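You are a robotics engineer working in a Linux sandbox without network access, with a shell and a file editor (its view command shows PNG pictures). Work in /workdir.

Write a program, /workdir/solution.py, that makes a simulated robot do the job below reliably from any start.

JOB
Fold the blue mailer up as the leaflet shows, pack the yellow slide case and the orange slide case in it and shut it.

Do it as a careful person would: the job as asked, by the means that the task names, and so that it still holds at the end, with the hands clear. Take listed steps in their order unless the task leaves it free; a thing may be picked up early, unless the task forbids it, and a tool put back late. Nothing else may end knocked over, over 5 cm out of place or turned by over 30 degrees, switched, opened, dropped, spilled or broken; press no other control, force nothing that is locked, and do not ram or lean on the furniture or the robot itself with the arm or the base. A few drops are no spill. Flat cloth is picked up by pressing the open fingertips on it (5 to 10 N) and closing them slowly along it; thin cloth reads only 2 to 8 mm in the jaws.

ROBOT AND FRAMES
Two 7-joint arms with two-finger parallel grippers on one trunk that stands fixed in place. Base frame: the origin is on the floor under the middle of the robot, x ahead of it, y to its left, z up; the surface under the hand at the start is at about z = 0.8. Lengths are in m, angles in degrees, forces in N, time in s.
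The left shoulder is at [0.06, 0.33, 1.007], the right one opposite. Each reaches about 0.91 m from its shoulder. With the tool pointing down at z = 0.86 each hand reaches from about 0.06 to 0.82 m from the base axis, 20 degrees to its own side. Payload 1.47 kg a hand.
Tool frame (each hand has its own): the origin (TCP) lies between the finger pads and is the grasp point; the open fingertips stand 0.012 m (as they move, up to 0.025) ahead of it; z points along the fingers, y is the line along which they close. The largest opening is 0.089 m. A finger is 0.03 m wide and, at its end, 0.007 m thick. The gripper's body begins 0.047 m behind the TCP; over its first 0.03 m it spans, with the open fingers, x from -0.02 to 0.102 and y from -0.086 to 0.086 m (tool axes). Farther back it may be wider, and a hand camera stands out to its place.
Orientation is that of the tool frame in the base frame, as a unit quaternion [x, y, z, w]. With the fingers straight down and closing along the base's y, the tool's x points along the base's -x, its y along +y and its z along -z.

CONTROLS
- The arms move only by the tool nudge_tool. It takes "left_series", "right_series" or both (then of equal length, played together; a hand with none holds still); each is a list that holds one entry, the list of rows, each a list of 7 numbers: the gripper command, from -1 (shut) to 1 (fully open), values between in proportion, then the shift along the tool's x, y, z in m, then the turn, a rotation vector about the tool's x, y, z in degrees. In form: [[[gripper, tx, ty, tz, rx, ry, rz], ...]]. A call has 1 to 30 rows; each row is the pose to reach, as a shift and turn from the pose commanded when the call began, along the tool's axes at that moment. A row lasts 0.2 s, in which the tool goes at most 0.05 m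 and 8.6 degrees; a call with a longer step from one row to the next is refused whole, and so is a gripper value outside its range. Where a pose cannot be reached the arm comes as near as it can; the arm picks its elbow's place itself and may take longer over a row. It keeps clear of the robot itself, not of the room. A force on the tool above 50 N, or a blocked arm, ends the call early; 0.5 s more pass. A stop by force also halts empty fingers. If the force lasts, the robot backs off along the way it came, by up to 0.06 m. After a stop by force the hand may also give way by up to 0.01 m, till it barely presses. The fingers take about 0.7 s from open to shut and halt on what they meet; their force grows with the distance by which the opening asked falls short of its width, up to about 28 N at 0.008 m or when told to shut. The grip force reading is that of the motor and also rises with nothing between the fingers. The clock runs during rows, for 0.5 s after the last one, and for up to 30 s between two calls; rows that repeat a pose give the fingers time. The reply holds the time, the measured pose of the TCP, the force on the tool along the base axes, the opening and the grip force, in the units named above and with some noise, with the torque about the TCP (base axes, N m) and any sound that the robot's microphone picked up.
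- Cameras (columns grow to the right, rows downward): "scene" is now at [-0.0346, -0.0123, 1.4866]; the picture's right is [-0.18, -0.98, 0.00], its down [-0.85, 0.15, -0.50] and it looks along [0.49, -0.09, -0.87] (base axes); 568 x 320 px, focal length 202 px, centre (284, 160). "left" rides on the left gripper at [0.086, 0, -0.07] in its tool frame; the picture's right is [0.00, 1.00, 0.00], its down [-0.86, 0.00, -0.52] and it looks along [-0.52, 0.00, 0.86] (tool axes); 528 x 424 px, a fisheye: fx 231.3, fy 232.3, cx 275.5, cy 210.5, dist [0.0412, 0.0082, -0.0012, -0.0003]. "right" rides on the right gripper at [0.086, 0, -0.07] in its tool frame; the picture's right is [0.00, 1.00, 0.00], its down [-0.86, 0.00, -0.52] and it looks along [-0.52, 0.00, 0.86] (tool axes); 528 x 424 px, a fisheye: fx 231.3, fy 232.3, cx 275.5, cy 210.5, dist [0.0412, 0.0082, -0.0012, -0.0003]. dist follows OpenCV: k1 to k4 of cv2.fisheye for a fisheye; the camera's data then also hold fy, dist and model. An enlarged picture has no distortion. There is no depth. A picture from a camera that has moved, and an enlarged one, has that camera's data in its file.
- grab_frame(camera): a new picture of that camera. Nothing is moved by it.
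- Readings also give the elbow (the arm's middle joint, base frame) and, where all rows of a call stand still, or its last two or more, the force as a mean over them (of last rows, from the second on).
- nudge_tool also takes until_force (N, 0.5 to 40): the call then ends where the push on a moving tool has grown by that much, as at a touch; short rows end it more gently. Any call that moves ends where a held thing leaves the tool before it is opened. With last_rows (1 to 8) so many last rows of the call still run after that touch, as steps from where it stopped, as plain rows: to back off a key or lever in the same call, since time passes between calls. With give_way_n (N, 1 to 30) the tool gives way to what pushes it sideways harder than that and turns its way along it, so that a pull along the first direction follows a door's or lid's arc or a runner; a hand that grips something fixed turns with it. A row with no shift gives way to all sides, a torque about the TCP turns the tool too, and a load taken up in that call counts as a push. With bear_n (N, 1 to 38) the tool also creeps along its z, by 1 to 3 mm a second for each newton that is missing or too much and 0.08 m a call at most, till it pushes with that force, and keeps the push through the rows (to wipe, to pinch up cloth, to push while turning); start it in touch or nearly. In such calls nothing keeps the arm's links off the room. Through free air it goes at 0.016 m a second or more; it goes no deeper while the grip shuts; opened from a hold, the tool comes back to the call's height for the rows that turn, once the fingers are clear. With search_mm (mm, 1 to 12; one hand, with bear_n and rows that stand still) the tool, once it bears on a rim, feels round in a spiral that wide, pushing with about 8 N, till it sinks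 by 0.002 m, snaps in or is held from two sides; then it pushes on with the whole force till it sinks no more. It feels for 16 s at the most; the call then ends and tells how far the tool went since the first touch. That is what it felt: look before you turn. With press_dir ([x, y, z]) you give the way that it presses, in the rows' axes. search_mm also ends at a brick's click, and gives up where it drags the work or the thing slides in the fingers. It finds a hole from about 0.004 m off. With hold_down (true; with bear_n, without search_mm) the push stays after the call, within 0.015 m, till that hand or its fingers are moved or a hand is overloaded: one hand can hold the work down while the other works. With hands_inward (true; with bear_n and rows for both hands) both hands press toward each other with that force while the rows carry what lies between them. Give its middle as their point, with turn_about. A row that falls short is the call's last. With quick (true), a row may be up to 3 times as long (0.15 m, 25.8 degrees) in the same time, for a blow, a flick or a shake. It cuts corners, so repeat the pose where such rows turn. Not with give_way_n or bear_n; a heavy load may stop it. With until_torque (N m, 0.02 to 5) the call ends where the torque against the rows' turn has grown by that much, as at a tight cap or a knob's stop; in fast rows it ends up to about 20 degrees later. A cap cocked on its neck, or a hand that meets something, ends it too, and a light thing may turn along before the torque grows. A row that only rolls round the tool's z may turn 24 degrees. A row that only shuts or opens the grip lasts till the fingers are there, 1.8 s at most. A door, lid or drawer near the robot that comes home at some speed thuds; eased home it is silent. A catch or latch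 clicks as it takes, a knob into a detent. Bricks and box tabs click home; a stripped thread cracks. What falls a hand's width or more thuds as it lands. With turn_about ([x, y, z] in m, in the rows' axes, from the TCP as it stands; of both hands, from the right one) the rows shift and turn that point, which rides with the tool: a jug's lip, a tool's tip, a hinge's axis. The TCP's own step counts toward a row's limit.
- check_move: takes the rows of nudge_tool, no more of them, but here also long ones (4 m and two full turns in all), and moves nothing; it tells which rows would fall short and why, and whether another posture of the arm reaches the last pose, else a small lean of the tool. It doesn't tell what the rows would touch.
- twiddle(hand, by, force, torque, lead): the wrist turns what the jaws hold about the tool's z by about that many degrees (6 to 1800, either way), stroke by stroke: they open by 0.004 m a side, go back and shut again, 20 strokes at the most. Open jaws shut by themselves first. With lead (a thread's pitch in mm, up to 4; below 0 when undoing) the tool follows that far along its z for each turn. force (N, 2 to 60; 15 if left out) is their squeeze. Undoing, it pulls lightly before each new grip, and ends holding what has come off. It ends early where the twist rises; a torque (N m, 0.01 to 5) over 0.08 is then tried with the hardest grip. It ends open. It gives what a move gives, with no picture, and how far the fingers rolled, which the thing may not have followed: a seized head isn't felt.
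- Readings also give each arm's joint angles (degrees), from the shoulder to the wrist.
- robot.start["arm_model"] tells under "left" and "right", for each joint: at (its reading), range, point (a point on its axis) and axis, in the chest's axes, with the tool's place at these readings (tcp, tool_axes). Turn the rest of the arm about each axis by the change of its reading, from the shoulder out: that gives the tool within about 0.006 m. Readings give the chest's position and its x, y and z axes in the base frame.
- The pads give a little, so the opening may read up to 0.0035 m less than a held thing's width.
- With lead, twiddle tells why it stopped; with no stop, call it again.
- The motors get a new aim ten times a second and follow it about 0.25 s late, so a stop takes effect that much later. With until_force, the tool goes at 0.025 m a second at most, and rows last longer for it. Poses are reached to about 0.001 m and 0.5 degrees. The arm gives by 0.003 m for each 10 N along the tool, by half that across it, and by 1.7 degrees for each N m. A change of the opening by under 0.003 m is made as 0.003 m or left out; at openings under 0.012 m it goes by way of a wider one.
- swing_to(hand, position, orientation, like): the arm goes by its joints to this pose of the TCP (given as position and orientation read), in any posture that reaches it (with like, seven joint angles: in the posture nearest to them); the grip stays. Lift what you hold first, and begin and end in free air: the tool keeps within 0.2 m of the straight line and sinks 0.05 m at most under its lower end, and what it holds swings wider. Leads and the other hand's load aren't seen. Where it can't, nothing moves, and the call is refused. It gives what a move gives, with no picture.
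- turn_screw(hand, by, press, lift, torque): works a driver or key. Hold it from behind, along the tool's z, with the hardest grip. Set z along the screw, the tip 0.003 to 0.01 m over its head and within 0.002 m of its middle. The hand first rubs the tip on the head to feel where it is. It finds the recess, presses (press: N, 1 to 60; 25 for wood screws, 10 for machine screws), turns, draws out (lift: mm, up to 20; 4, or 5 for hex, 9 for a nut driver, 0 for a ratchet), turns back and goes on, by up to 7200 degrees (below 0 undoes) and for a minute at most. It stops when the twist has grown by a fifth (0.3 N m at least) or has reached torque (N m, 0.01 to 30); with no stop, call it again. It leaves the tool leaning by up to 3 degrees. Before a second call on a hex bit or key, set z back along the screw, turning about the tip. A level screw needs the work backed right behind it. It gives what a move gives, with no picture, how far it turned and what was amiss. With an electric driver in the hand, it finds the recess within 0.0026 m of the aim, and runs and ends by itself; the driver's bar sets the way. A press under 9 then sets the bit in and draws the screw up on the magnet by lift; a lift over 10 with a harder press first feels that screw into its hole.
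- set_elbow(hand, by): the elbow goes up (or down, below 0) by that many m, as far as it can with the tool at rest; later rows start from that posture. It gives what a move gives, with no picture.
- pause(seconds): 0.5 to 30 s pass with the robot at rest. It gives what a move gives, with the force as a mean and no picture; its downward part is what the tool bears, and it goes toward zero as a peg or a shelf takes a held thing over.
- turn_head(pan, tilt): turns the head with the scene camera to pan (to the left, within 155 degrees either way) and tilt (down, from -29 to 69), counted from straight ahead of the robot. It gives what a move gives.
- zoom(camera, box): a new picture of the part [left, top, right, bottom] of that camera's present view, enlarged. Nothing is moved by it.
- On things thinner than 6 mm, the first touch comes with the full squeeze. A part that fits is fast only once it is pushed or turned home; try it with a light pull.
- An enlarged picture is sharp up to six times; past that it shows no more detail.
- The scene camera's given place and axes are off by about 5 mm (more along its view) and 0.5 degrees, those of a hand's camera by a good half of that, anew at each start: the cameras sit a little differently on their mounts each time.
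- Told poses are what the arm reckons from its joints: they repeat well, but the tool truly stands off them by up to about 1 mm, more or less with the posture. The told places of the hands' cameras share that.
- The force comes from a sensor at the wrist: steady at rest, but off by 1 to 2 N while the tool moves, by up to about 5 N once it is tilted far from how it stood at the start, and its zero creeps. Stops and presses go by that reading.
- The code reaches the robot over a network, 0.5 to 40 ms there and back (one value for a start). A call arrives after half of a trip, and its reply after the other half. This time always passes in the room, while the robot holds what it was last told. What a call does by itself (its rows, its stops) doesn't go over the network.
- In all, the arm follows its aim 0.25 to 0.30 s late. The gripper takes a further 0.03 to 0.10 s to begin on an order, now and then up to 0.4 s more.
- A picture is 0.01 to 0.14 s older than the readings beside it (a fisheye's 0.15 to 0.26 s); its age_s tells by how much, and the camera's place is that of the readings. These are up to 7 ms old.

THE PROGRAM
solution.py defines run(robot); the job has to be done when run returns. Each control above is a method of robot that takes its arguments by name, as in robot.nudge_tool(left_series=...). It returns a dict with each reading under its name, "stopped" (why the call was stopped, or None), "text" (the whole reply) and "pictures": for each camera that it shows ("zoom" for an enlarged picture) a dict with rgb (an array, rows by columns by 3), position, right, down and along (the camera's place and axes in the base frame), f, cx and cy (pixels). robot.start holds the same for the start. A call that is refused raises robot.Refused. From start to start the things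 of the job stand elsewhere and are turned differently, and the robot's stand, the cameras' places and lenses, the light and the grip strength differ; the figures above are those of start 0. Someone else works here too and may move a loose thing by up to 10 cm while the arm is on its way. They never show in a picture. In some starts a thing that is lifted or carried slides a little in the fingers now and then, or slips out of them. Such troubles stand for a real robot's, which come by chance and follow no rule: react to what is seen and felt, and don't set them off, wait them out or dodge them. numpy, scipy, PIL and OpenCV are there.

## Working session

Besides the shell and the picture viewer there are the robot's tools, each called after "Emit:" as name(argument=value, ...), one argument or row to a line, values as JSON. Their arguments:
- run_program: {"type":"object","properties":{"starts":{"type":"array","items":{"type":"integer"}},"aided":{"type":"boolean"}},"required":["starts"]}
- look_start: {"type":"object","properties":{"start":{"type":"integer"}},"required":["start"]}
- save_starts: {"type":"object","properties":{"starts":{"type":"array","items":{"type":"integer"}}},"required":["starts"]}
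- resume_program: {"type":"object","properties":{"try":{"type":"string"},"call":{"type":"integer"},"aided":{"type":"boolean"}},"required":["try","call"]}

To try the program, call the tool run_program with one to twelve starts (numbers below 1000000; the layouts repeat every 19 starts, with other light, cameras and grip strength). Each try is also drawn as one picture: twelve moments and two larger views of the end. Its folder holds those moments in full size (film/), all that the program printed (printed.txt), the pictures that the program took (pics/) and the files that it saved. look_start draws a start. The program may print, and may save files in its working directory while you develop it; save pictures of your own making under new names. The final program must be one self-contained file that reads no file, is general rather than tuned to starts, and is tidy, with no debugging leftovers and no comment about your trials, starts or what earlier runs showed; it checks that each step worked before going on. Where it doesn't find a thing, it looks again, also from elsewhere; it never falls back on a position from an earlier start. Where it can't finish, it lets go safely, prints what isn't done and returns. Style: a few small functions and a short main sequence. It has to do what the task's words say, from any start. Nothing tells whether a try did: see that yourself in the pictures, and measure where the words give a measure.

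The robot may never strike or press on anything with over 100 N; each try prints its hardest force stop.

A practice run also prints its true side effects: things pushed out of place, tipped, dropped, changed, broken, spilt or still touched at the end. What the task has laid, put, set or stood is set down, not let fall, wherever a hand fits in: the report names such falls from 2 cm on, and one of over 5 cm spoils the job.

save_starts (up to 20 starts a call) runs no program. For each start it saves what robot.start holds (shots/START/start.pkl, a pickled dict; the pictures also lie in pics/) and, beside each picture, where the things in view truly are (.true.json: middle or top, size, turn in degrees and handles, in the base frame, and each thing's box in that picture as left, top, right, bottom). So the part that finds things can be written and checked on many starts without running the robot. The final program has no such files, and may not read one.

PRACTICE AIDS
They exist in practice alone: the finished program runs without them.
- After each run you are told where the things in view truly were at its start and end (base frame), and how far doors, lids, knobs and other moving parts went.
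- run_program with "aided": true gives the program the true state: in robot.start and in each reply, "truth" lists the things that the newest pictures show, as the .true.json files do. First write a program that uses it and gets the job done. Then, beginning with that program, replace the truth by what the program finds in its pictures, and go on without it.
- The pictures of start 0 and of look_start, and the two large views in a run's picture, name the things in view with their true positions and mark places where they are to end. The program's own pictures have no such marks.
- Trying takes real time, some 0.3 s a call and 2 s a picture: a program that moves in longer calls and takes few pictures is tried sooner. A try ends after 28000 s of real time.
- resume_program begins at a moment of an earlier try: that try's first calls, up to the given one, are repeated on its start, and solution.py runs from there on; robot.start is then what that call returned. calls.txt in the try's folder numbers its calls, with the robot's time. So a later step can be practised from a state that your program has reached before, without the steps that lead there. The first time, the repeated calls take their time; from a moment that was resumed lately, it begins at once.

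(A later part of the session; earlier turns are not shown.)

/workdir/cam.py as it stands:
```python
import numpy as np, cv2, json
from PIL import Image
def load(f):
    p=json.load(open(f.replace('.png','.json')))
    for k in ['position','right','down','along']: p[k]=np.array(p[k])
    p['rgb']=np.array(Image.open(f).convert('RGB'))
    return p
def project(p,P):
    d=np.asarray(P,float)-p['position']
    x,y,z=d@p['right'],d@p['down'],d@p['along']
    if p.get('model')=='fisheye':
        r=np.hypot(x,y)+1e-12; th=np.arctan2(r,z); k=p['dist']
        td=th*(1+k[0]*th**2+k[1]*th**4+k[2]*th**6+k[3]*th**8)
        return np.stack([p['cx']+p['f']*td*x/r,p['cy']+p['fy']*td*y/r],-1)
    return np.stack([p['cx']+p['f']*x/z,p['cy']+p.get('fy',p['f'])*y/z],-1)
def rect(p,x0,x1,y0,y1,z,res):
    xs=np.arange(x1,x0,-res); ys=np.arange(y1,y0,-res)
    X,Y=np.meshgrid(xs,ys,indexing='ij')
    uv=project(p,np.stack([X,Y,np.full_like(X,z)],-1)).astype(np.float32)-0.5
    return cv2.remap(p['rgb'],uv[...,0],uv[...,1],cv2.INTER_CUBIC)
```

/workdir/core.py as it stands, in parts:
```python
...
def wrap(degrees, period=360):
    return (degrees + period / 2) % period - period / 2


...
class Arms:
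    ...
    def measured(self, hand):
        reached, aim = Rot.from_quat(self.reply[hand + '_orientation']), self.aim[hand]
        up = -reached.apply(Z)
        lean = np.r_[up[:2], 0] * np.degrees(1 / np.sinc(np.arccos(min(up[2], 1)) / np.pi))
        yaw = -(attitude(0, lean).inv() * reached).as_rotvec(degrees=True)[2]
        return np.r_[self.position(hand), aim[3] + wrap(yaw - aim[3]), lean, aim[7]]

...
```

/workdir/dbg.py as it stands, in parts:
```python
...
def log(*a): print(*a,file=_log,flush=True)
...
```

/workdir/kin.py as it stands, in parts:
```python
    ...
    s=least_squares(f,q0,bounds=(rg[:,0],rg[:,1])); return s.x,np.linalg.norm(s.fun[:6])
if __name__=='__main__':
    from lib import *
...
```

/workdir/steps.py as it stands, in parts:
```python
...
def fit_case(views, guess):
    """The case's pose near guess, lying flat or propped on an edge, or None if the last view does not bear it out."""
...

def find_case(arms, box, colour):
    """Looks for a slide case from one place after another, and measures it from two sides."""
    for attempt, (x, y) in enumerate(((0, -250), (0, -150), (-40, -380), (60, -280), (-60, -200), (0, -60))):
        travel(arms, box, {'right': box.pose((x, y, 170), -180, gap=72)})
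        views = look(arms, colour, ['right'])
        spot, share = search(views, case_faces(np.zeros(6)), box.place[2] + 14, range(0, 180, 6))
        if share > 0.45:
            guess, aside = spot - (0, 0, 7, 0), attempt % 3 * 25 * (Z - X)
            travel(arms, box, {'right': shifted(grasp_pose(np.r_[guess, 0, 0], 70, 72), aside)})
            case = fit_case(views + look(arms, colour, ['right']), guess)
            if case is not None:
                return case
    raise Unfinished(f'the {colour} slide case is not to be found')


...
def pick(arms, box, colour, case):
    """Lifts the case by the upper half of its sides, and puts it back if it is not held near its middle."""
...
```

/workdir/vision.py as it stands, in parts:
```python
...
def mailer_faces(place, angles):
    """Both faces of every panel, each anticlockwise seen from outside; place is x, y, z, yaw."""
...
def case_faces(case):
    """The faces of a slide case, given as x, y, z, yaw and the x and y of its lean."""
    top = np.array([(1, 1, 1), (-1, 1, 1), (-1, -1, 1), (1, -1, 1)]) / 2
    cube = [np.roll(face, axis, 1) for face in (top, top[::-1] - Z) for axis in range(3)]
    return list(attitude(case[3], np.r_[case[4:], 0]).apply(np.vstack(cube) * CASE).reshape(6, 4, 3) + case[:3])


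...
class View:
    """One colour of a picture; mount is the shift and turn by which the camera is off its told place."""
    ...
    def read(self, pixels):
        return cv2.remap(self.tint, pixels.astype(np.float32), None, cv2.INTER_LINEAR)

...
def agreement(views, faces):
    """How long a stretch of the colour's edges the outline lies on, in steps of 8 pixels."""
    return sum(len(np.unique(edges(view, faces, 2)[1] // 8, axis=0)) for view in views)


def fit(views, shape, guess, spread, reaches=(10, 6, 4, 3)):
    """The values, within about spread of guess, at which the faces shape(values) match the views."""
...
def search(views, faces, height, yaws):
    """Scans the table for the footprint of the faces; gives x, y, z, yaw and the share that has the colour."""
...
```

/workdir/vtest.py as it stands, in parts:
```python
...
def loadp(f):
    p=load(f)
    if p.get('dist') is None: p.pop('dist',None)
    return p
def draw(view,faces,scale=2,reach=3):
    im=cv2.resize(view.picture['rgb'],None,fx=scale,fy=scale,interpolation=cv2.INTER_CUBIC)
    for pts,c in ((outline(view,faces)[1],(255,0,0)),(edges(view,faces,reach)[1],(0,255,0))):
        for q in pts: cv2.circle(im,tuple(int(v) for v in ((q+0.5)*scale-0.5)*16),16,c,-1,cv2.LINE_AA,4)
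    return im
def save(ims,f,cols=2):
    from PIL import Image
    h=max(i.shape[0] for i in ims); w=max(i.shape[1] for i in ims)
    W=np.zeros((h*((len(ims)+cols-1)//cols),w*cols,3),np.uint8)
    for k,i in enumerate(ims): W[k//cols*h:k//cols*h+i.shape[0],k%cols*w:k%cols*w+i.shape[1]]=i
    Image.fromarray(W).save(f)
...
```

View /workdir/pics/a.png

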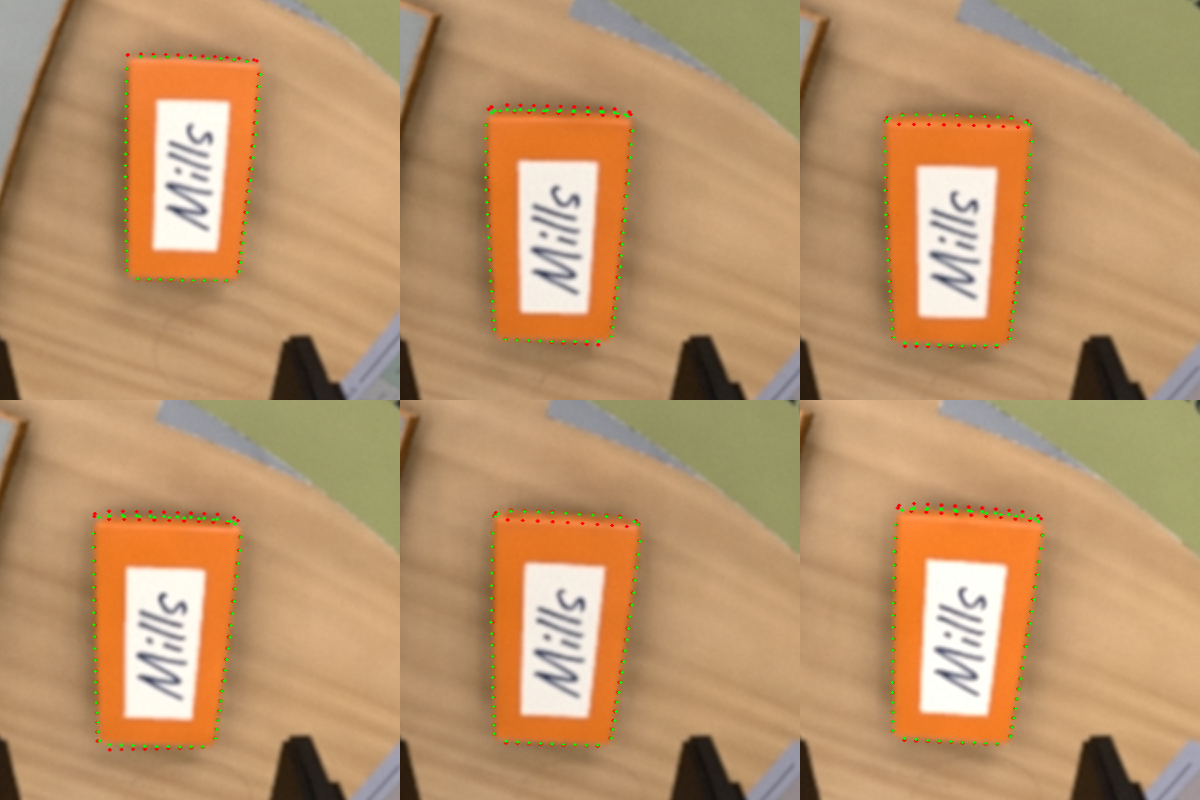

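```bash
cd /workdir && cat mk.py; cat dbg.py; cat recon.py; cat exp.py
```

```text
"""mk.py final | mk.py [first=N] [last=N] [at=TRY/CALL] [peek=a,b] [save=1] [custom=file]"""
import sys,glob
parts=[open(f).read().strip()+'\n' for f in ('core.py','vision.py','steps.py','main.py')]
src='\n\n'.join(parts)
if sys.argv[1:]!=['final']:
    o=dict(a.split('=') for a in sys.argv[1:]); state=None
    if 'at' in o:
        n,call=o['at'].split('/'); d=glob.glob(f'runs/{n}*')[0]
        t=[float(l.split()[1]) for l in open(d+'/calls.txt') if l.split()[0]==call][0]
        a=[x for x in map(eval,open(d+'/state.txt')) if x[0]<=t+0.06][-1]; print(d,t,a[0]); state=a[1]
    src+=f"\n\nORACLE={o.get('oracle',0)}\nSTATE={state!r}\nFIRST,LAST,SAVE,PEEK,CUSTOM={o.get('first',0)},{o.get('last',10)},{o.get('save',1)},{o.get('peek','').split(',')!r},None\n"+open('dbg.py').read()
    if 'custom' in o: src+=open(o['custom']).read()
open('solution.py','w').write(src)
# ======== debug layer
import pickle, time, functools
NAMES={'right side':'far side','left side':'near side','right back ear':'far back ear','left back ear':'near back ear','right front ear':'far front ear','left front ear':'near front ear','front wall':'front wall','wall top':'wall top','inner wall':'inner wall','back wall':'back wall','lid':'lid','right lid wing':'far wing','left lid wing':'near wing','lid flap':'tuck'}
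SH=lambda n:''.join(w[0] for w in n.split()).upper() if ' ' in n else n[:3].upper()
SH=lambda n,f=SH:'FRW' if n=='front wall' else f(n)
G={'T':{},'last':{},'n':0,'pics':[]}
_log=open('log.txt','w')
def log(*a): print(*a,file=_log,flush=True)
np.set_printoptions(suppress=True)
def both(*a): print(*a); log(*a)
def truth(rep):
    t=rep.get('truth') or []; t=t['things'] if isinstance(t,dict) else t
    return {a['name']:a for a in t}
def true_state():
    T=G['T']; m=T.get('blue mailer')
    return (np.r_[1000*np.array(m['centre'][:2]),815,m['yaw']] if m else None),{v:T['blue mailer '+k]['now'] for k,v in NAMES.items() if 'blue mailer '+k in T}
def look(arms, colour, cameras=OTHER):
    V=[]
    if arms.reply['t']-G.get('tt',-9)>4: G['T']={}
    G['tt']=arms.reply['t']
    for c in cameras:
        r=arms.robot.grab_frame(camera=c); G['T'].update(truth(r)); V.append(View(r['pictures'][c], colour, arms.mount[c], arms.cast[c]))
    G['views']=V
    return V
def peek(arms,tag=''):
    if not AIDED(arms): return
    look(arms,'blue'); p,a=true_state()
    ch=' '.join(f'{SH(k)}={v:.0f}' for k,v in a.items() if abs(v-G['last'].get(k,0))>0.9); G['last'].update({k:v for k,v in a.items() if abs(v-G['last'].get(k,0))>0.9})
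    log('      peek',tag,None if p is None else p[[0,1,3]].round(),ch)
AIDED=lambda arms:'truth' in arms.robot.start
_survey=survey
def survey(box,views,*creases):
    before=(box.place.copy(),dict(box.angles)); t=time.process_time(); now=G['arms'].reply['t']
    ok=_survey(box,views,*creases)
    p,a=true_state(); G['n']+=1
    pickle.dump(dict(views=[(v.picture,v.mount.copy()) for v in views],before=before,creases=creases,place=p,angles=a,t=now),open(f"sv{G['n']:02d}.pkl",'wb')) if SAVE else None
    n=[agreement([v],mailer_faces(box.place,box.angles)) for v in views]
    s=' '.join(f"{SH(k)}={v:.0f}"+(f"/{a[k]:.0f}" if k in a else '') for k,v in box.angles.items() if k in creases or (k in a and abs(a[k]-v)>(14 if k.endswith(' ear') else 6)))
    log(f"   sv{G['n']} t={now:.0f}",n,(box.place if p is None else box.place-p)[[0,1,3]].round(1),s,'' if ok else 'NOT SEEN',f'{time.process_time()-t:.1f}s')
    if (abs(box.place-before[0])>10).any(): log('   MOVED',(box.place-before[0]).round())
    if p is not None and (abs(box.place-p)[[0,1,3]]>(6,4,2)).any(): log('   BAD PLACE')
    G['last'].update(a)
    if ORACLE and p is not None: box.angles.update(a)
    return ok
_fit_case=fit_case
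def fit_case(views,guess):
    c=_fit_case(views,guess); G['n']+=1
    T={k:v for k,v in G['T'].items() if 'slide case' in k}
    pickle.dump(dict(views=[(v.picture,v.mount.copy()) for v in views],guess=guess,truth=T),open(f"cs{G['n']:02d}.pkl",'wb')) if SAVE else None
    s=''
    if c is not None:
        s=f'{c.round(1)} {[agreement([v],case_faces(c)) for v in views]}'
        if T:
            t=min(T.values(),key=lambda t:np.linalg.norm(1000*np.array(t['centre'])-c[:3])); s+=f" err {(c[:3]-1000*np.array(t['centre'])).round(1)} {wrap(c[3]-t['yaw'],180):.1f} tilt {t['tilt']}"
    log(f"   cs{G['n']}",s or 'None')
    return c
_move=Arms.move
def _logged(self,ways,*a,**k):
    import sys
    ok=_move(self,ways,*a,**k); f=sys._getframe(1)
    while f.f_code.co_name in('shift',): f=f.f_back
    name=f.f_code.co_name
    with open('state.txt','a') as o: o.write(repr((self.reply['t'],dict(aim={h:v.tolist() for h,v in self.aim.items()},zero={h:v.tolist() for h,v in self.zero.items()},mount={h:v.tolist() for h,v in self.mount.items()},cast={h:v.tolist() for h,v in self.cast.items()},place=G['box'].place.tolist(),angles={k:float(v) for k,v in G['box'].angles.items()})))+'\n')
    err={h:self.position(h)-self.aim[h][:3] for h in ways}
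    if name!='travel' or max(np.linalg.norm(e) for e in err.values())>2.5:
        log(f"    {self.reply['t']:.1f} {name}",*[f"{h[0]} e=%.1f,%.1f,%.1f F=%.1f,%.1f,%.1f g={self.gap(h):.1f}/{self.reply[h+'_grip_force']:.0f}"%(*err[h],*self.force(h)) for h in ways],'' if ok else 'STOP '+self.reply['stopped']+str([self.reply[h+'_force'] for h in OTHER]),*([self.reply[h+'_joint angles'] for h in ways] if max(np.linalg.norm(e) for e in err.values())>25 else []))
    if name in PEEK: peek(self)
    if name in('pick','place','carry') and 'case' in PEEK and AIDED(self):
        V=look(self,'blue',['right']); G['n']+=1; hand=self.measured('right'); R=attitude(hand[3],hand[4:7]); tips=hand[:3]+tip_length(54)*R.apply(Z)
        T={k:v for k,v in G['T'].items() if 'slide case' in k}
        if T:
            k,t=min(T.items(),key=lambda t:np.linalg.norm(1000*np.array(t[1]['centre'])-tips))
            log('      case',G['n'],k[0],R.inv().apply(1000*np.array(t['centre'])-tips).round(),round(wrap(t['yaw']-hand[3],180)),t['tilt'])
            pickle.dump(dict(views=[(v.picture,v.mount.copy()) for v in V],hand=hand,truth=T),open(f"ih{G['n']:02d}.pkl",'wb'))
    return ok
Arms.move=_logged
class Spy:
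    def __init__(s,r): s.r=r
    def __getattr__(s,n):
        f=getattr(s.r,n)
        if n in('start','Refused'): return f
        def g(**k):
            rep=f(**k)
            if n=='swing_to': log('    SWING',k['hand'],np.round(k['like']),rep[k['hand']+'_joint angles'],rep['t'])
            for line in rep['text'].split('\n'):
                if line.split(':')[0] not in rep and not line.startswith(('truth','picture','left joints allow','right joints allow')) and n not in('grab_frame','zoom') or 'heard' in line: log('    TEXT',n,line[:260])
            return rep
        return g
def run(robot):
    robot=Spy(robot)
    arms,box=Arms(robot),Box(); G['box']=box; G['arms']=arms
    if STATE:
        for k in {'aim','zero','mount','cast'}&set(STATE): setattr(arms,k,{h:np.array(v) for h,v in STATE[k].items()})
        box.place,box.angles=np.array(STATE['place']),STATE['angles']
    for title,step in (CUSTOM or STEPS[FIRST:LAST]):
        log('==',title,arms.reply['t'],*[np.round(arms.reply[h+'_joint angles']).astype(int) for h in OTHER])
        try: step(arms,box)
        except (Unfinished,robot.Refused) as reason:
            both('FAILED',title,arms.reply['t'],reason); break
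        if step is find_blank: log('mount',arms.mount['left'].round(2),arms.mount['right'].round(2),'cast',arms.cast['left'].round(2),arms.cast['right'].round(2),box.place.round(1))
    else: both('all done',arms.reply['t'])
    if LAST>=10 and not CUSTOM: withdraw(arms,box)
"""recon.py RUNDIR PIC [angles dict] -> writes RUNDIR/state.txt (for mk.py at=) with mounts, casts and the box surveyed in PIC"""
exec(open('vtest.py').read())
d=sys.argv[1]; fs=sorted(glob.glob(d+'/pics/*.png'))
fs=[f for f in fs if not f.split('/')[-1].startswith('000')]
mount={c:np.zeros(6) for c in ('left','right','scene')}
cam=lambda f:f.split('_')[-1][:-4]
V=[View(loadp(f),'blue',mount[cam(f)],np.ones(3)) for f in fs[:9]]
print([f[-14:] for f in fs[:9]])
place,share=search(V[:3],mailer_faces(np.zeros(4),{}),815,range(-30,31,3)); V=V[:2]+V[3:]
def shape(v):
    mount['left'][:],mount['right'][:]=v[4:10],v[10:]; return mailer_faces(v[:4],{})
spread=np.r_[10,10,10,3,np.tile(np.repeat((3,0.3),3),2)]
v=fit(V,shape,np.r_[place,np.zeros(12)],spread,(20,12,6,3)); v[2]=814.5; spread[2]=0; v[4:]=0
v=fit(V,shape,v,spread,(14,8,4,3)); shape(v); box=Box(); box.place=v[:4]
board=box.at(grid(np.s_[-132:133:264, -200:300:5, 0:1])); cast={'scene':np.ones(3),**{h:w.cast(board) for h,w in zip(OTHER,V[-2:])}}
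print(v.round(2),cast)
src=open('steps.py').read(); exec(src[src.index('LOCKED ='):src.index('SPRUNG')])
box.angles.update(eval(sys.argv[3]))
for n in sys.argv[2].split(','):
    f=glob.glob(f'{d}/pics/{n}_*.png')[0]; c=cam(f)
    print(n,survey(box,[View(loadp(f),'blue',mount[c],cast[c])]),box.place.round(1))
open(d+'/state.txt','w').write(repr((0,dict(mount={h:m.tolist() for h,m in mount.items()},cast={h:m.tolist() for h,m in cast.items()},place=box.place.tolist(),angles={k:float(a) for k,a in box.angles.items()})))+'\n')
open(d+'/log.txt','w').write(f'mount {v[:4].round(1)}\n')
def _x(arms,box):
    log(arms.reply['text'][:700]); log(box.local(arms.position('left')))
CUSTOM=[('x',_x)]
```

```bash
cd /workdir && python recon.py runs/058_start190 383,386 "{**LOCKED,'near back ear':88,'far back ear':88,'back wall':47,'near wing':95,'far wing':95,'tuck':45}" && cat > exp.py <<'E'
def _x(arms,box):
    arms.aim['right']=arms.measured('right')
    arms.aim['right'][3]=wrap(arms.aim['right'][3]+180)-180
    log(arms.aim)
    for i in range(2):
        case=find_case(arms,box,'orange')
        log('picked',pick(arms,box,'orange',case), arms.reply['right_joint angles'])
CUSTOM=[('x',_x)]
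E
python mk.py at=058_start190/377 custom=exp.py peek=case
```

```text
['s/001_left.png', '/002_right.png', '/003_scene.png', 's/006_left.png', '/007_right.png', 's/011_left.png', '/012_right.png', 's/017_left.png', '/018_right.png']
[ 3.3002e+02  1.9400e+01  8.1450e+02 -2.4000e-01  6.3000e-01  1.9000e-01
  3.6900e+00 -1.0000e-02 -1.3000e-01 -1.0000e-01  7.9000e-01  1.5900e+00
 -1.0810e+01 -4.0000e-02  1.6000e-01 -1.7000e-01] {'scene': array([1., 1., 1.]), 'left': array([1.02739726, 1.00684932, 0.96575342]), 'right': array([0.99882353, 1.00941176, 0.99176471])}
383 True [360.9  20.2 814.5  -2.7]
386 True [361.2  19.5 814.5  -2.6]
runs/058_start190 677.2 0
```

Emit:
resume_program(
  try="058_start190",
  call=377,
  aided=true,
)

```text
start 190: the program ran to its end; ended at 703 s after 26 calls; force stops 0; side effects: none; picture: runs/059_start190/film.png
truly, at the start (base frame, m): blue mailer middle [0.33, 0.018, 0.816], turned 0.0 degrees; yellow slide case middle [0.262, -0.24, 0.824], turned 0.0 degrees; blue mailer inside top [0.33, 0.02, 0.818], turned 0.0 degrees; orange slide case middle [0.396, -0.299, 0.823], turned 24.0 degrees; blue mailer right back ear middle [0.429, 0.117, 0.816], turned to 0.0 degrees (shut 90.0, open 0.0); blue mailer right side middle [0.429, 0.018, 0.816], turned to -0.0 degrees (shut 90.0, open 0.0); blue mailer back wall middle [0.33, 0.118, 0.816], turned to -0.0 degrees (shut 90.0, open 0.0); packing board middle [0.33, 0.045, 0.807], turned -90.0 degrees; mailer leaflet middle [0.58, 0.045, 0.933], turned -90.0 degrees; blue mailer right lid wing middle [0.419, 0.215, 0.816], turned to 0.0 degrees (shut 90.0, open 0.0); blue mailer lid middle [0.33, 0.212, 0.816], turned to 0.0 degrees (shut 90.0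, open 0.0); blue mailer right front ear middle [0.429, -0.083, 0.816], turned to -0.0 degrees (shut 90.0, open 0.0); blue mailer front wall middle [0.33, -0.081, 0.816], turned to -0.0 degrees (shut 90.0, open 0.0); blue mailer left back ear middle [0.231, 0.117, 0.816], turned to 0.0 degrees (shut 90.0, open 0.0); blue mailer left side middle [0.231, 0.018, 0.816], turned to -0.0 degrees (shut 90.0, open 0.0); blue mailer wall top middle [0.33, -0.107, 0.816], turned to 0.0 degrees (shut 90.0, open 0.0)
truly, at the end (base frame, m): blue mailer middle [0.363, 0.018, 0.816], turned -2.0 degrees; yellow slide case middle [0.357, 0.06, 0.827], turned -3.0 degrees; blue mailer inside top [0.363, 0.019, 0.818], turned -2.0 degrees; orange slide case middle [0.414, -0.385, 0.809], turned 21.0 degrees; blue mailer lid middle [0.369, 0.177, 0.898], turned to 5.8 degrees (shut 90.0, open 0.0); blue mailer lid flap middle [0.372, 0.226, 0.968], turned to 44.5 degrees (shut 90.0, open 0.0); blue mailer right lid wing middle [0.437, 0.164, 0.912], turned to 102.9 degrees (shut 90.0, open 0.0); blue mailer left lid wing middle [0.301, 0.17, 0.912], turned to 102.4 degrees (shut 90.0, open 0.0); blue mailer back wall middle [0.367, 0.111, 0.831], turned to 40.9 degrees (shut 90.0, open 0.0); booklet middle [0.55, -0.41, 0.803], turned -97.0 degrees; booklet middle [0.55, -0.41, 0.801], turned -86.0 degrees; blue mailer right back ear middle [0.417, 0.091, 0.839], turned to 85.0 degrees (shut 90.0, open 0.0); blue mailer left back ear middle [0.315, 0.095, 0.839], turned to 85.6 degrees (shut 90.0, open 0.0); packing board middle [0.33, 0.045, 0.807], turned -90.0 degrees; box tag middle [0.55, -0.56, 0.8], turned -86.0 degrees; blue mailer right side middle [0.439, 0.014, 0.839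], turned to 89.1 degrees (shut 90.0, open 0.0)
truly, parts that move: blue mailer right back ear turns from 90 (shut) to 0 (open) degrees: 0 at the start, -26.8 to 146.3 on the way, 85 at the end; blue mailer right side turns from 90 (shut) to 0 (open) degrees: -0 at the start, -0 to 145.6 on the way, 89.1 at the end; blue mailer back wall turns from 90 (shut) to 0 (open) degrees: -0 at the start, -0.1 to 86 on the way, 40.9 at the end; blue mailer right lid wing turns from 90 (shut) to 0 (open) degrees: 0 at the start, 0 to 172 on the way, 102.9 at the end; blue mailer lid turns from 90 (shut) to 0 (open) degrees: 0 at the start, -0.1 to 13.7 on the way, 5.8 at the end; blue mailer right front ear turns from 90 (shut) to 0 (open) degrees: -0 at the start, -26.8 to 147.7 on the way, 89.6 at the end; blue mailer front wall turns from 90 (shut) to 0 (open) degrees: -0 at the start, -0 to 90.6 on the way, 89.4 at the end; blue mailer left back ear turns from 90 (shut) to 0 (open) degrees: 0 at the start, -34.5 to 147.8 on the way, 85.6 at the end
all done 702.9
```

```bash
cd /workdir && cat runs/059_start190/log.txt; grep "^mount" runs/05[27]*/log.txt | cut -c1-220
```

```text
== x 677.2 [ 10 -14 -19 152  47  61 -42] [ 31 -34 -10 142  -6  72  28]
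{'left': array([372.8       , 236.2       , 884.6       , 177.64401208,
         2.10066139,  44.98444842,   0.        ,   0.        ]), 'right': array([ 349.8       , -229.3       , 1000.3       , -182.63514126,
         -0.11453093,    0.00263421,    0.        ,   72.        ])}
   cs1 [ 412.3 -376.7  817.9   21.4   -2.8    7. ] [34, 43] err [0.3 1.3 8.9] -0.6 tilt 0
    684.8 pick r e=-0.2,-0.4,-0.3 F=0.4,-0.4,0.0 g=72.0/0 
      case 2 o [-1. -0. 25.] 1 0
    686.2 pick r e=0.3,-0.7,0.0 F=0.4,-0.1,0.1 g=72.0/0 
      case 3 o [-1. -1.  8.] 1 0
    687.8 pick r e=0.4,-0.6,0.0 F=0.4,-0.1,0.1 g=46.8/0 
      case 4 o [-1.  3.  8.] 0 0
    689.4 open_grip r e=0.4,-0.6,0.0 F=0.6,-0.1,0.0 g=72.0/0 
picked False [27.4, -12.9, -32.9, 152.9, -23.7, 37.0, -7.6]
   cs5 [ 413.4 -380.   817.9   21.2   -2.9    6.5] [38, 42] err [0.4 2.  8.9] 0.2 tilt 0
    698.3 pick r e=0.1,-0.3,0.2 F=0.1,0.1,0.2 g=72.0/0 
      case 6 o [-1.  0. 25.] 0 0
    699.7 pick r e=0.5,-0.3,0.4 F=0.0,-0.1,-0.1 g=72.0/0 
      case 7 o [-1.  0.  8.] 0 0
    701.3 pick r e=0.5,-0.4,0.4 F=0.1,-0.4,0.2 g=46.8/0 
      case 8 o [-2.  3.  9.] 0 0
    702.9 open_grip r e=0.5,-0.4,0.4 F=-0.1,-0.5,0.1 g=72.0/0 
picked False [27.1, -13.0, -33.5, 152.8, -22.6, 36.7, -9.0]
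all done 702.9
runs/052_start133/log.txt:mount [ 1.72 -1.58 -1.56  0.34  0.1  -0.43] [ 3.3  -0.95  2.17  0.03  0.   -0.08] cast [1.1  1.02 0.88] [0.98 1.04 0.97] [331.   18.8 814.   -0.1]
runs/052_start134/log.txt:mount [ 1.    0.58 -2.77  0.28 -0.05  0.27] [-3.44  1.99 -0.74 -0.04 -0.41  0.38] cast [0.99 1.02 0.98] [0.98 1.02 0.99] [316.4 115.2 814.8   0.4]
runs/052_start135/log.txt:mount [ 1.27 -0.45 -0.35 -0.19  0.13 -0.07] [ 0.28  1.01  1.57  0.24  0.16 -0.5 ] cast [0.96 1.03 1.01] [0.95 1.02 1.03] [473.6 166.9 814.5   0.3]
runs/052_start138/log.txt:mount [ 1.63  1.59 -0.98  0.01  0.01  0.03] [ 0.21 -1.4   5.08 -0.02  0.17  0.04] cast [0.97 1.   1.03] [0.99 0.99 1.02] [320.5  49.9 814.8  -0.3]
runs/052_start140/log.txt:mount [ 1.47  1.49  2.68 -0.13 -0.15  0.05] [-2.16  0.54 -5.11  0.46  0.08  0.07] cast [0.99 1.03 0.98] [1.01 1.03 0.96] [330.1  66.8 813.6   0.2]
runs/052_start142/log.txt:mount [-0.08 -0.67  4.95  0.24 -0.14  0.06] [ 2.61 -0.46 -3.87  0.08  0.04 -0.03] cast [1.04 1.03 0.93] [1.09 1.02 0.9 ] [380.3 167.5 814.2  -0.1]
runs/052_start144/log.txt:mount [ 0.13 -0.21  0.87 -0.28  0.12 -0.07] [ 0.52  2.44 -0.3   0.26  0.18  0.25] cast [1.   1.03 0.96] [1.01 1.03 0.96] [326.4 126.6 814.7  -0.2]
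runs/052_start146/log.txt:mount [ 0.07  0.6  -4.05 -0.06 -0.04 -0.36] [-1.7  -1.38 -0.18 -0.08  0.13 -0.23] cast [0.97 1.03 1.  ] [1.   1.02 0.98] [430.   70.5 814.7  -0.1]
runs/052_start147/log.txt:mount [ 0.1  -0.29  1.88 -0.07 -0.01  0.19] [-1.06  1.13  0.74  0.06 -0.03  0.11] cast [1.   1.03 0.97] [1.05 1.02 0.93] [320.2  40.9 814.2   0.7]
runs/052_start148/log.txt:mount [-0.55  0.18  3.77  0.03 -0.17 -0.23] [ 0.54 -1.9  -1.33 -0.24  0.04  0.12] cast [1.05 1.01 0.94] [1.01 1.01 0.97] [330.7 118.5 815.   -0.1]
runs/052_start150/log.txt:mount [ 3.21  2.85  4.94 -0.39  0.11  0.02] [ 1.79 -1.33  1.12  0.    0.28 -0.25] cast [0.98 1.   1.02] [0.97 1.02 1.01] [319.3 106.4 814.3  -0.4]
runs/052_start153/log.txt:mount [-2.    1.45 -3.2  -0.04 -0.05 -0.01] [ 0.77  0.1  -2.98  0.31  0.07 -0.18] cast [1.01 1.03 0.96] [1.04 1.03 0.93] [317.2 114.6 814.2   0.2]
runs/057_start163/log.txt:mount [-0.2  -0.11  0.7   0.11  0.18 -0.47] [ 1.63 -1.91 -3.2  -0.29  0.32 -0.28] cast [0.91 1.02 1.07] [0.93 1.01 1.06] [326.4 127.6 814.3  -0.4]
runs/057_start166/log.txt:mount [-2.13  1.45 -5.73  0.21  0.07  0.08] [-1.95  1.06 -1.88 -0.3  -0.1  -0.04] cast [1.03 1.03 0.94] [1.   1.03 0.97] [320.9  40.5 814.3   0.7]
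runs/057_start171/log.txt:mount [ 0.2  -1.46 -3.83  0.16 -0.09  0.09] [ 1.45  2.75 -3.18  0.26  0.12 -0.21] cast [1.   1.01 0.99] [1.02 1.   0.99] [330.4  17.7 814.8  -0.1]
runs/057_start172/log.txt:mount [ 2.61  0.87  1.65 -0.04 -0.29 -0.18] [ 1.45 -1.81 -2.43  0.11 -0.46 -0.26] cast [0.98 1.02 1.  ] [0.98 1.02 1.  ] [317.2 114.8 814.7   0.2]
runs/057_start176/log.txt:mount [-1.9   0.14  1.37  0.03 -0.06 -0.03] [-1.33  1.87  6.07 -0.02  0.03  0.07] cast [1.03 1.   0.97] [0.98 1.01 1.01] [320.2  49.7 814.4  -0.3]
runs/057_start179/log.txt:mount [-0.03  0.47 -3.26  0.12 -0.01  0.31] [-2.73 -3.48 -3.12 -0.05 -0.12  0.03] cast [0.93 1.02 1.04] [0.91 1.03 1.06] [379.1 120.1 813.7   0. ]
```

```bash
cd /workdir && cat > t17.py <<'E'
exec(open('vtest.py').read())
np.set_printoptions(suppress=True,linewidth=200)
def calib(d,show=False,z=814.5):
    fs=sorted(glob.glob(d+'/pics/*.png')); fs=[f for f in fs if not f.split('/')[-1].startswith('000')]
    mount={c:np.zeros(6) for c in ('left','right','scene')}
    cam=lambda f:f.split('_')[-1][:-4]
    V=[View(loadp(f),'blue',mount[cam(f)],np.ones(3)) for f in fs[:9]]
    place,share=search(V[:3],mailer_faces(np.zeros(4),{}),815,range(-30,31,3)); V=V[:2]+V[3:]
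    def shape(v):
        mount['left'][:],mount['right'][:]=v[4:10],v[10:]; return mailer_faces(v[:4],{})
    spread=np.r_[10,10,10,3,np.tile(np.repeat((3,0.3),3),2)]
    v=fit(V,shape,np.r_[place,np.zeros(12)],spread,(20,12,6,3)); v0=v.copy(); v[2]=z; spread[2]=0; v[4:]=0
    v=fit(V,shape,v,spread,(14,8,4,3)); F=shape(v)
    print(d[5:],v0[2].round(1),v.round(1),[agreement([w],F) for w in V])
    if show: save([draw(w,F) for w in V[1::2]],'pics/a.png',2)
    return V,v,shape
if __name__=='__main__':
    for d in sys.argv[1:]: calib(d,len(sys.argv)==2)
E
python t17.py runs/058_start190; python -c "
from PIL import Image
i=Image.open('pics/a.png'); i.resize((i.width*2//3,i.height*2//3),Image.LANCZOS).save('pics/a.png')"; cat runs/058_start190/pics/018_right.json; python t17.py runs/058_start19[1-9] runs/058_start20*
```

```text
058_start190 811.5 [330.   19.4 814.5  -0.2   0.6   0.2   3.7  -0.   -0.1  -0.1   0.8   1.6 -10.8  -0.    0.2  -0.2] [152, 91, 102, 66, 133, 145, 110, 113]
{"position": [0.332, -0.1759, 1.0186], "right": [-1.0, 0.0048, 0.0003], "down": [0.0043, 0.857, 0.5153], "along": [0.0023, 0.5153, -0.857], "f": 231.3, "cx": 275.5, "cy": 210.5, "fy": 232.3, "dist": [0.0412, 0.0082, -0.0012, -0.0003], "model": "fisheye", "age_s": 0.222}058_start191 813.9 [317.3 116.6 814.5   0.    2.    0.1  -2.    0.1   0.1   0.1   0.7  -1.6  -0.2   0.    0.2  -0.2] [120, 77, 97, 87, 142, 135, 118, 101]
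058_start193 810.7 [368.1  98.4 814.5   0.6   0.3   5.2  -3.5  -0.   -0.3   0.5  -1.8  -1.6  -3.4  -0.   -0.    0.4] [137, 114, 107, 89, 139, 148, 104, 107]
058_start194 809.9 [379.5 169.7 814.5   0.   -3.2   0.2  -3.    0.   -0.3   0.3  -2.4   0.   -8.    0.3   0.1  -0.3] [128, 103, 105, 91, 134, 140, 103, 104]
058_start195 815.1 [320.2  52.6 814.5  -0.4   0.4   1.1   0.7   0.    0.    0.2  -1.1  -1.8   0.6   0.    0.1  -0.4] [134, 101, 98, 86, 132, 136, 118, 103]
058_start196 812.0 [379.  218.2 814.5   0.    1.5   3.9  -1.8  -0.1  -0.1   0.3  -4.3   1.1  -2.2  -0.1  -0.1   0.1] [121, 94, 100, 86, 134, 140, 112, 110]
058_start198 810.7 [380.6 119.2 814.5  -0.2  -0.7   0.4  -5.1   0.1  -0.1  -0.3   1.7  -0.1  -4.6  -0.    0.2  -0.3] [147, 104, 104, 86, 133, 133, 112, 105]
058_start199 814.6 [380.6 168.5 814.5   0.    1.2   1.5   1.5   0.3  -0.5  -0.1  -1.2  -1.1  -1.9  -0.1  -0.2   0.2] [134, 100, 107, 86, 143, 139, 113, 99]
058_start200 815.0 [373.1 157.3 814.5   0.7  -0.8   2.6  -0.8  -0.3   0.   -0.4   0.4  -1.1   2.4  -0.1   0.2  -0.1] [135, 103, 102, 84, 139, 142, 106, 98]
058_start202 820.2 [379.  168.5 814.5   0.1  -1.5  -1.4   5.7  -0.    0.1   0.3   0.4  -0.9   6.7  -0.   -0.4  -0. ] [149, 104, 106, 87, 125, 141, 111, 94]
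058_start204 813.6 [319.5  41.7 814.5   0.7  -1.7   0.5   1.8   0.2   0.1  -0.   -0.4   3.3  -1.8  -0.1   0.1   0. ] [162, 91, 102, 86, 144, 138, 118, 113]
058_start207 816.8 [319.  107.3 814.5  -0.4  -2.2   1.    6.6   0.1  -0.   -0.3   2.2  -0.2  -1.2  -0.    0.3  -0. ] [138, 106, 103, 90, 139, 144, 111, 103]
```

View /workdir/pics/a.png

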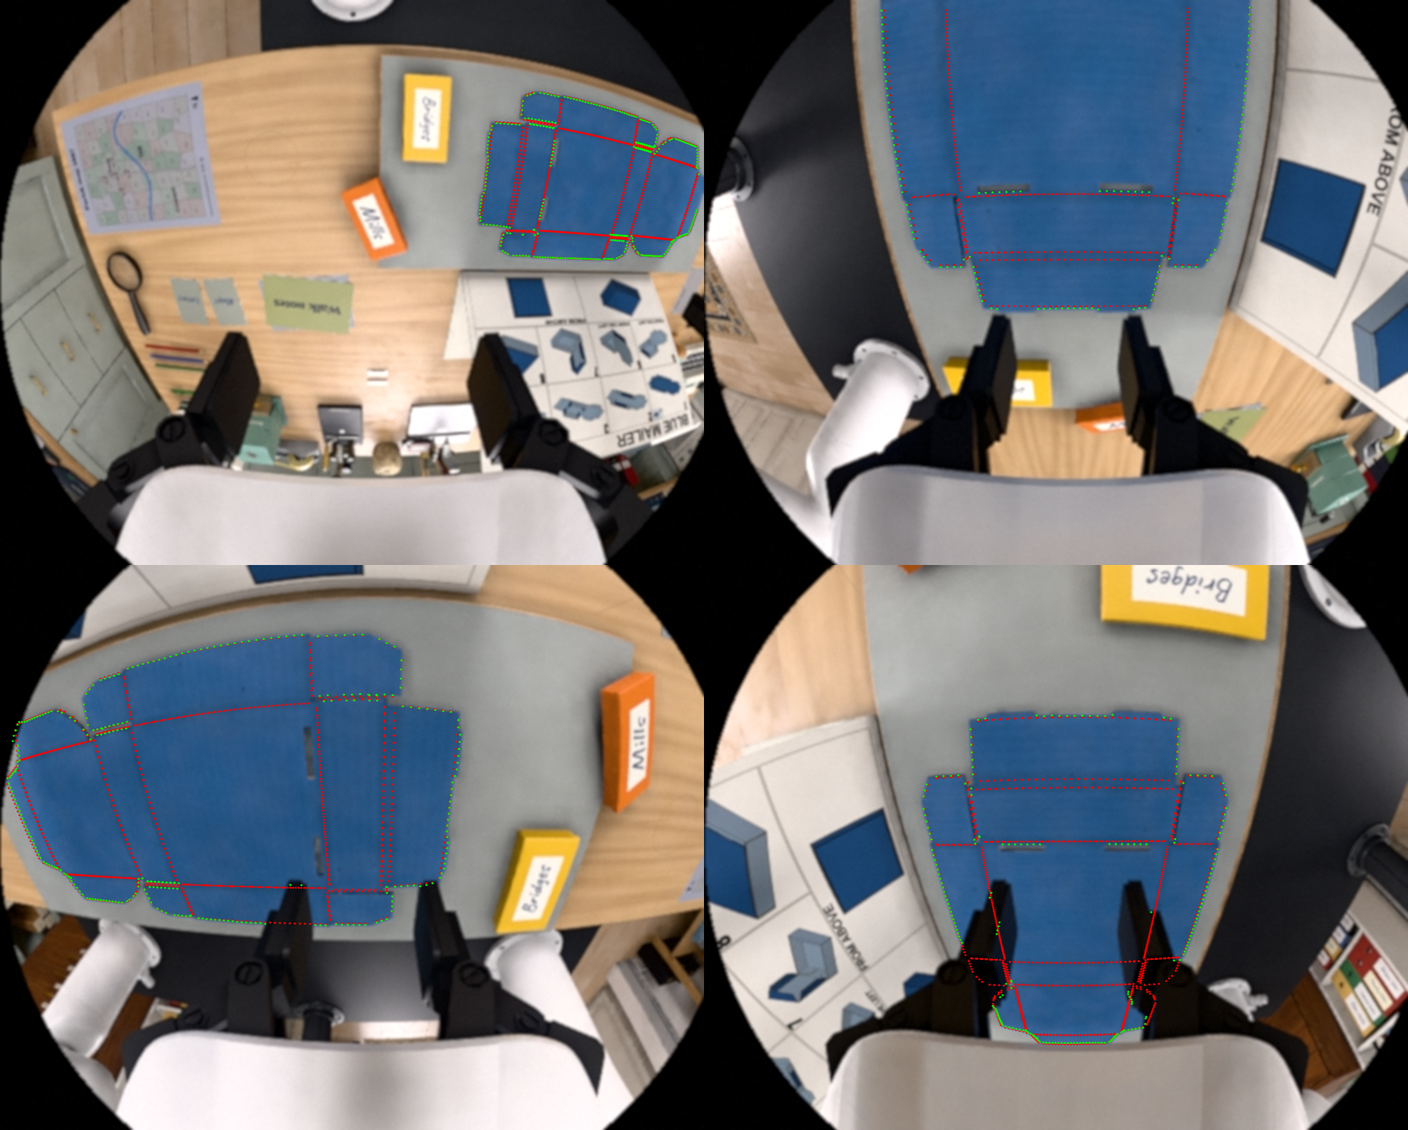

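```bash
cd /workdir && cat > t16.py <<'E'
exec(open('vtest.py').read())
np.set_printoptions(suppress=True,linewidth=200)
src=open('steps.py').read(); exec(src[src.index('def fit_case'):src.index('def find_case')])
d='runs/058_start190/pics/'
cast=np.array([0.99882353, 1.00941176, 0.99176471])
ims=[]
for m in (np.zeros(6),np.array([0.79,1.59,-10.81,-.04,.16,-.17])):
  for a,b,col in ((338,341,'yellow'),(372,375,'orange'),(389,392,'orange'),(406,409,'orange'),(456,459,'orange')):
    V=[View(loadp(d+f'{n}_right.png'),col,m,cast) for n in (a,b)]
    spot,share=search(V[:1],case_faces(np.zeros(6)),829,range(0,180,6))
    guess=spot-(0,0,7,0)
    c=fit_case(V,guess)
    print(a,spot,round(share,2),None if c is None else c.round(1),None if c is None else [agreement([v],case_faces(c)) for v in V])
    c2=fit(V,case_faces,np.r_[c[:2],809 if col=='orange' else 824,c[3],0,0],np.array([10,10,8,8,10,10]),(6,4,3))
    print('     from truth',c2.round(1),[agreement([v],case_faces(c2)) for v in V])
    if m.any() and a in(338,389): ims+=[draw(V[0],case_faces(c),4)[100:700,(1100 if a>350 else 800):][:,:600],draw(V[1],case_faces(c),4)[400:1000,800:1400]]
save(ims,'pics/a.png',2)
E
python t16.py; python t6.py 038,039,042,052,057 | tail -30
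```

```text
338 [ 260. -240.  829.    0.] 0.9 [ 257.4 -238.9  817.1    0.1   -1.     0.5] [33, 46]
     from truth [ 257.5 -238.9  817.7    0.1   -1.9    0.4] [33, 46]
372 [ 408. -356.  829.   24.] 0.84 [ 405.7 -370.9  807.1   22.9    1.6   -0. ] [31, 44]
     from truth [ 405.8 -370.8  807.7   22.8    1.6   -1.4] [29, 43]
389 [ 408. -360.  829.   24.] 0.93 [ 406.9 -370.   806.1   22.4    0.6    4.7] [33, 44]
     from truth [ 407.1 -369.9  806.2   22.4    1.2    2.6] [34, 44]
406 [ 408. -364.  829.   24.] 0.92 [ 407.6 -374.7  806.9   22.2    0.4   -1.4] [35, 46]
     from truth [ 407.7 -374.6  806.8   22.3    1.3   -1.8] [34, 45]
456 [ 412. -372.  829.   24.] 0.89 [ 411.7 -382.9  807.8   19.8    1.5   -0.4] [37, 43]
     from truth [ 411.7 -383.   807.7   19.8    1.3   -0.1] [37, 43]
338 [ 256. -240.  829.    0.] 0.93 [ 261.7 -239.1  827.    -0.1   -1.1   -0.3] [33, 46]
     from truth [ 261.7 -239.1  826.9   -0.1   -1.1    0.6] [32, 46]
372 [ 408. -364.  829.   24.] 0.8 [ 410.  -369.5  818.5   22.7    0.9    0.5] [34, 43]
     from truth [ 410.  -369.4  818.7   22.7    1.2   -0.4] [34, 43]
389 [ 408. -368.  829.   24.] 0.91 [ 409.8 -369.5  817.7   22.5   -3.1    8.2] [39, 43]
     from truth [ 410.4 -369.2  817.6   22.5   -2.5   10.4] [35, 43]
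406 [ 412. -372.  829.   24.] 0.9 [ 411.8 -373.9  817.4   22.1   -2.7    6.6] [35, 45]
     from truth [ 412.  -373.7  817.1   22.3   -3.    10.8] [35, 42]
456 [ 412. -380.  829.   24.] 0.88 [ 414.9 -382.5  818.2   19.9   -1.7    9.8] [38, 43]
     from truth [ 414.9 -382.5  818.1   19.9   -1.7    9.6] [37, 43]
038_start16/cs22 y [45] [-2.3  0.  -4. ] [ 1. -6.] 0
038_start5/cs27 o 1 None [-1. 50.  3.]
038_start5/cs29 o [36, 49] [-1.   0.6 -0. ] [-1.  2.] 180
038_start5/cs30 o 1 None [ 38.   7. -24.]
038_start5/cs32 o [33, 50] [-1.4  0.   0.1] [29.  2.] 152
038_start5/cs33 o [48] [ 0.6 -0.5 -0.6] [4. 2.] 180
038_start5/cs35 o [38, 53] [-1.  -0.5  0.6] [0. 1.] 180
038_start5/cs37 o [34, 58] [-0.4 -0.3  0.3] [0. 2.] 180
038_start5/cs38 o [43] [ 0.   0.6 -0.7] [4. 1.] 180
038_start5/cs40 o [35, 57] [-1.2  0.3  0.3] [1. 2.] 180
038_start5/cs41 o [43] [-1.1 -0.6 -3.8] [5. 3.] 180
038_start7/cs22 y [44] [-4.   1.6 -6.7] [2. 1.] 0
039_start20/cs02 y [38, 45] [-0.1 -0.9  1.2] [-6. -1.] 0
039_start21/cs14 o [37, 44] [-0.3  0.1  2.2] [-5. -8.] 13
039_start38/cs14 o [39, 53] [0.6 0.8 1.3] [ -0. -15.] 18
039_start56/cs02 y [41, 64] [-1.2 -2.  -3.3] [  2. -25.] 25
042_start57/cs24 o [43, 49] [ 0.3 -0.   2.2] [ -0. -16.] 16
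042_start58/cs23 y [39, 50] [ 0.1 -0.8  1.1] [-6. -1.] 0
042_start58/cs25 y [40, 50] [ 0.4 -0.3  1.4] [-6. -0.] 0
042_start58/cs29 o [40] [3.3 0.8 4.7] [ 0. -0.] 0
042_start60/cs24 y [42] [-3.1  0.3 -4.7] [ 1. -0.] 0
042_start63/cs21 y [41, 51] [-0.7  0.8  0.2] [-6. -0.] 0
042_start65/cs25 y [40] [-2.1  1.3 -5.4] [ 1. -1.] 0
042_start66/cs24 o [49, 56] [-1.   0.   0.7] [ -0. -18.] 17
042_start75/cs21 y [39, 50] [-0.6 -0.9 -4.1] [  1. -21.] 22
y 2 34 [-0.3 -0.2 -0.2 35.3 -1.7 -0.3] [0.9 0.7 0.9 3.5 2.2 1.1] 29.0
y 1 27 [ 0.   0.3 -1.7 40.9  0.7 -1. ] [1.6 0.6 2.  1.6 0.6 1.2] 38.0
o 2 33 [ 0.1 -0.2  1.4 37.8 -0.6  0.8] [0.7 0.6 0.8 1.7 1.2 1.5] 34.0
o 1 28 [ 0.7  0.1  0.7 41.8  0.5  0.6] [1.4 0.6 2.2 2.  1.7 1. ] 39.0
0.3372481790935252
```

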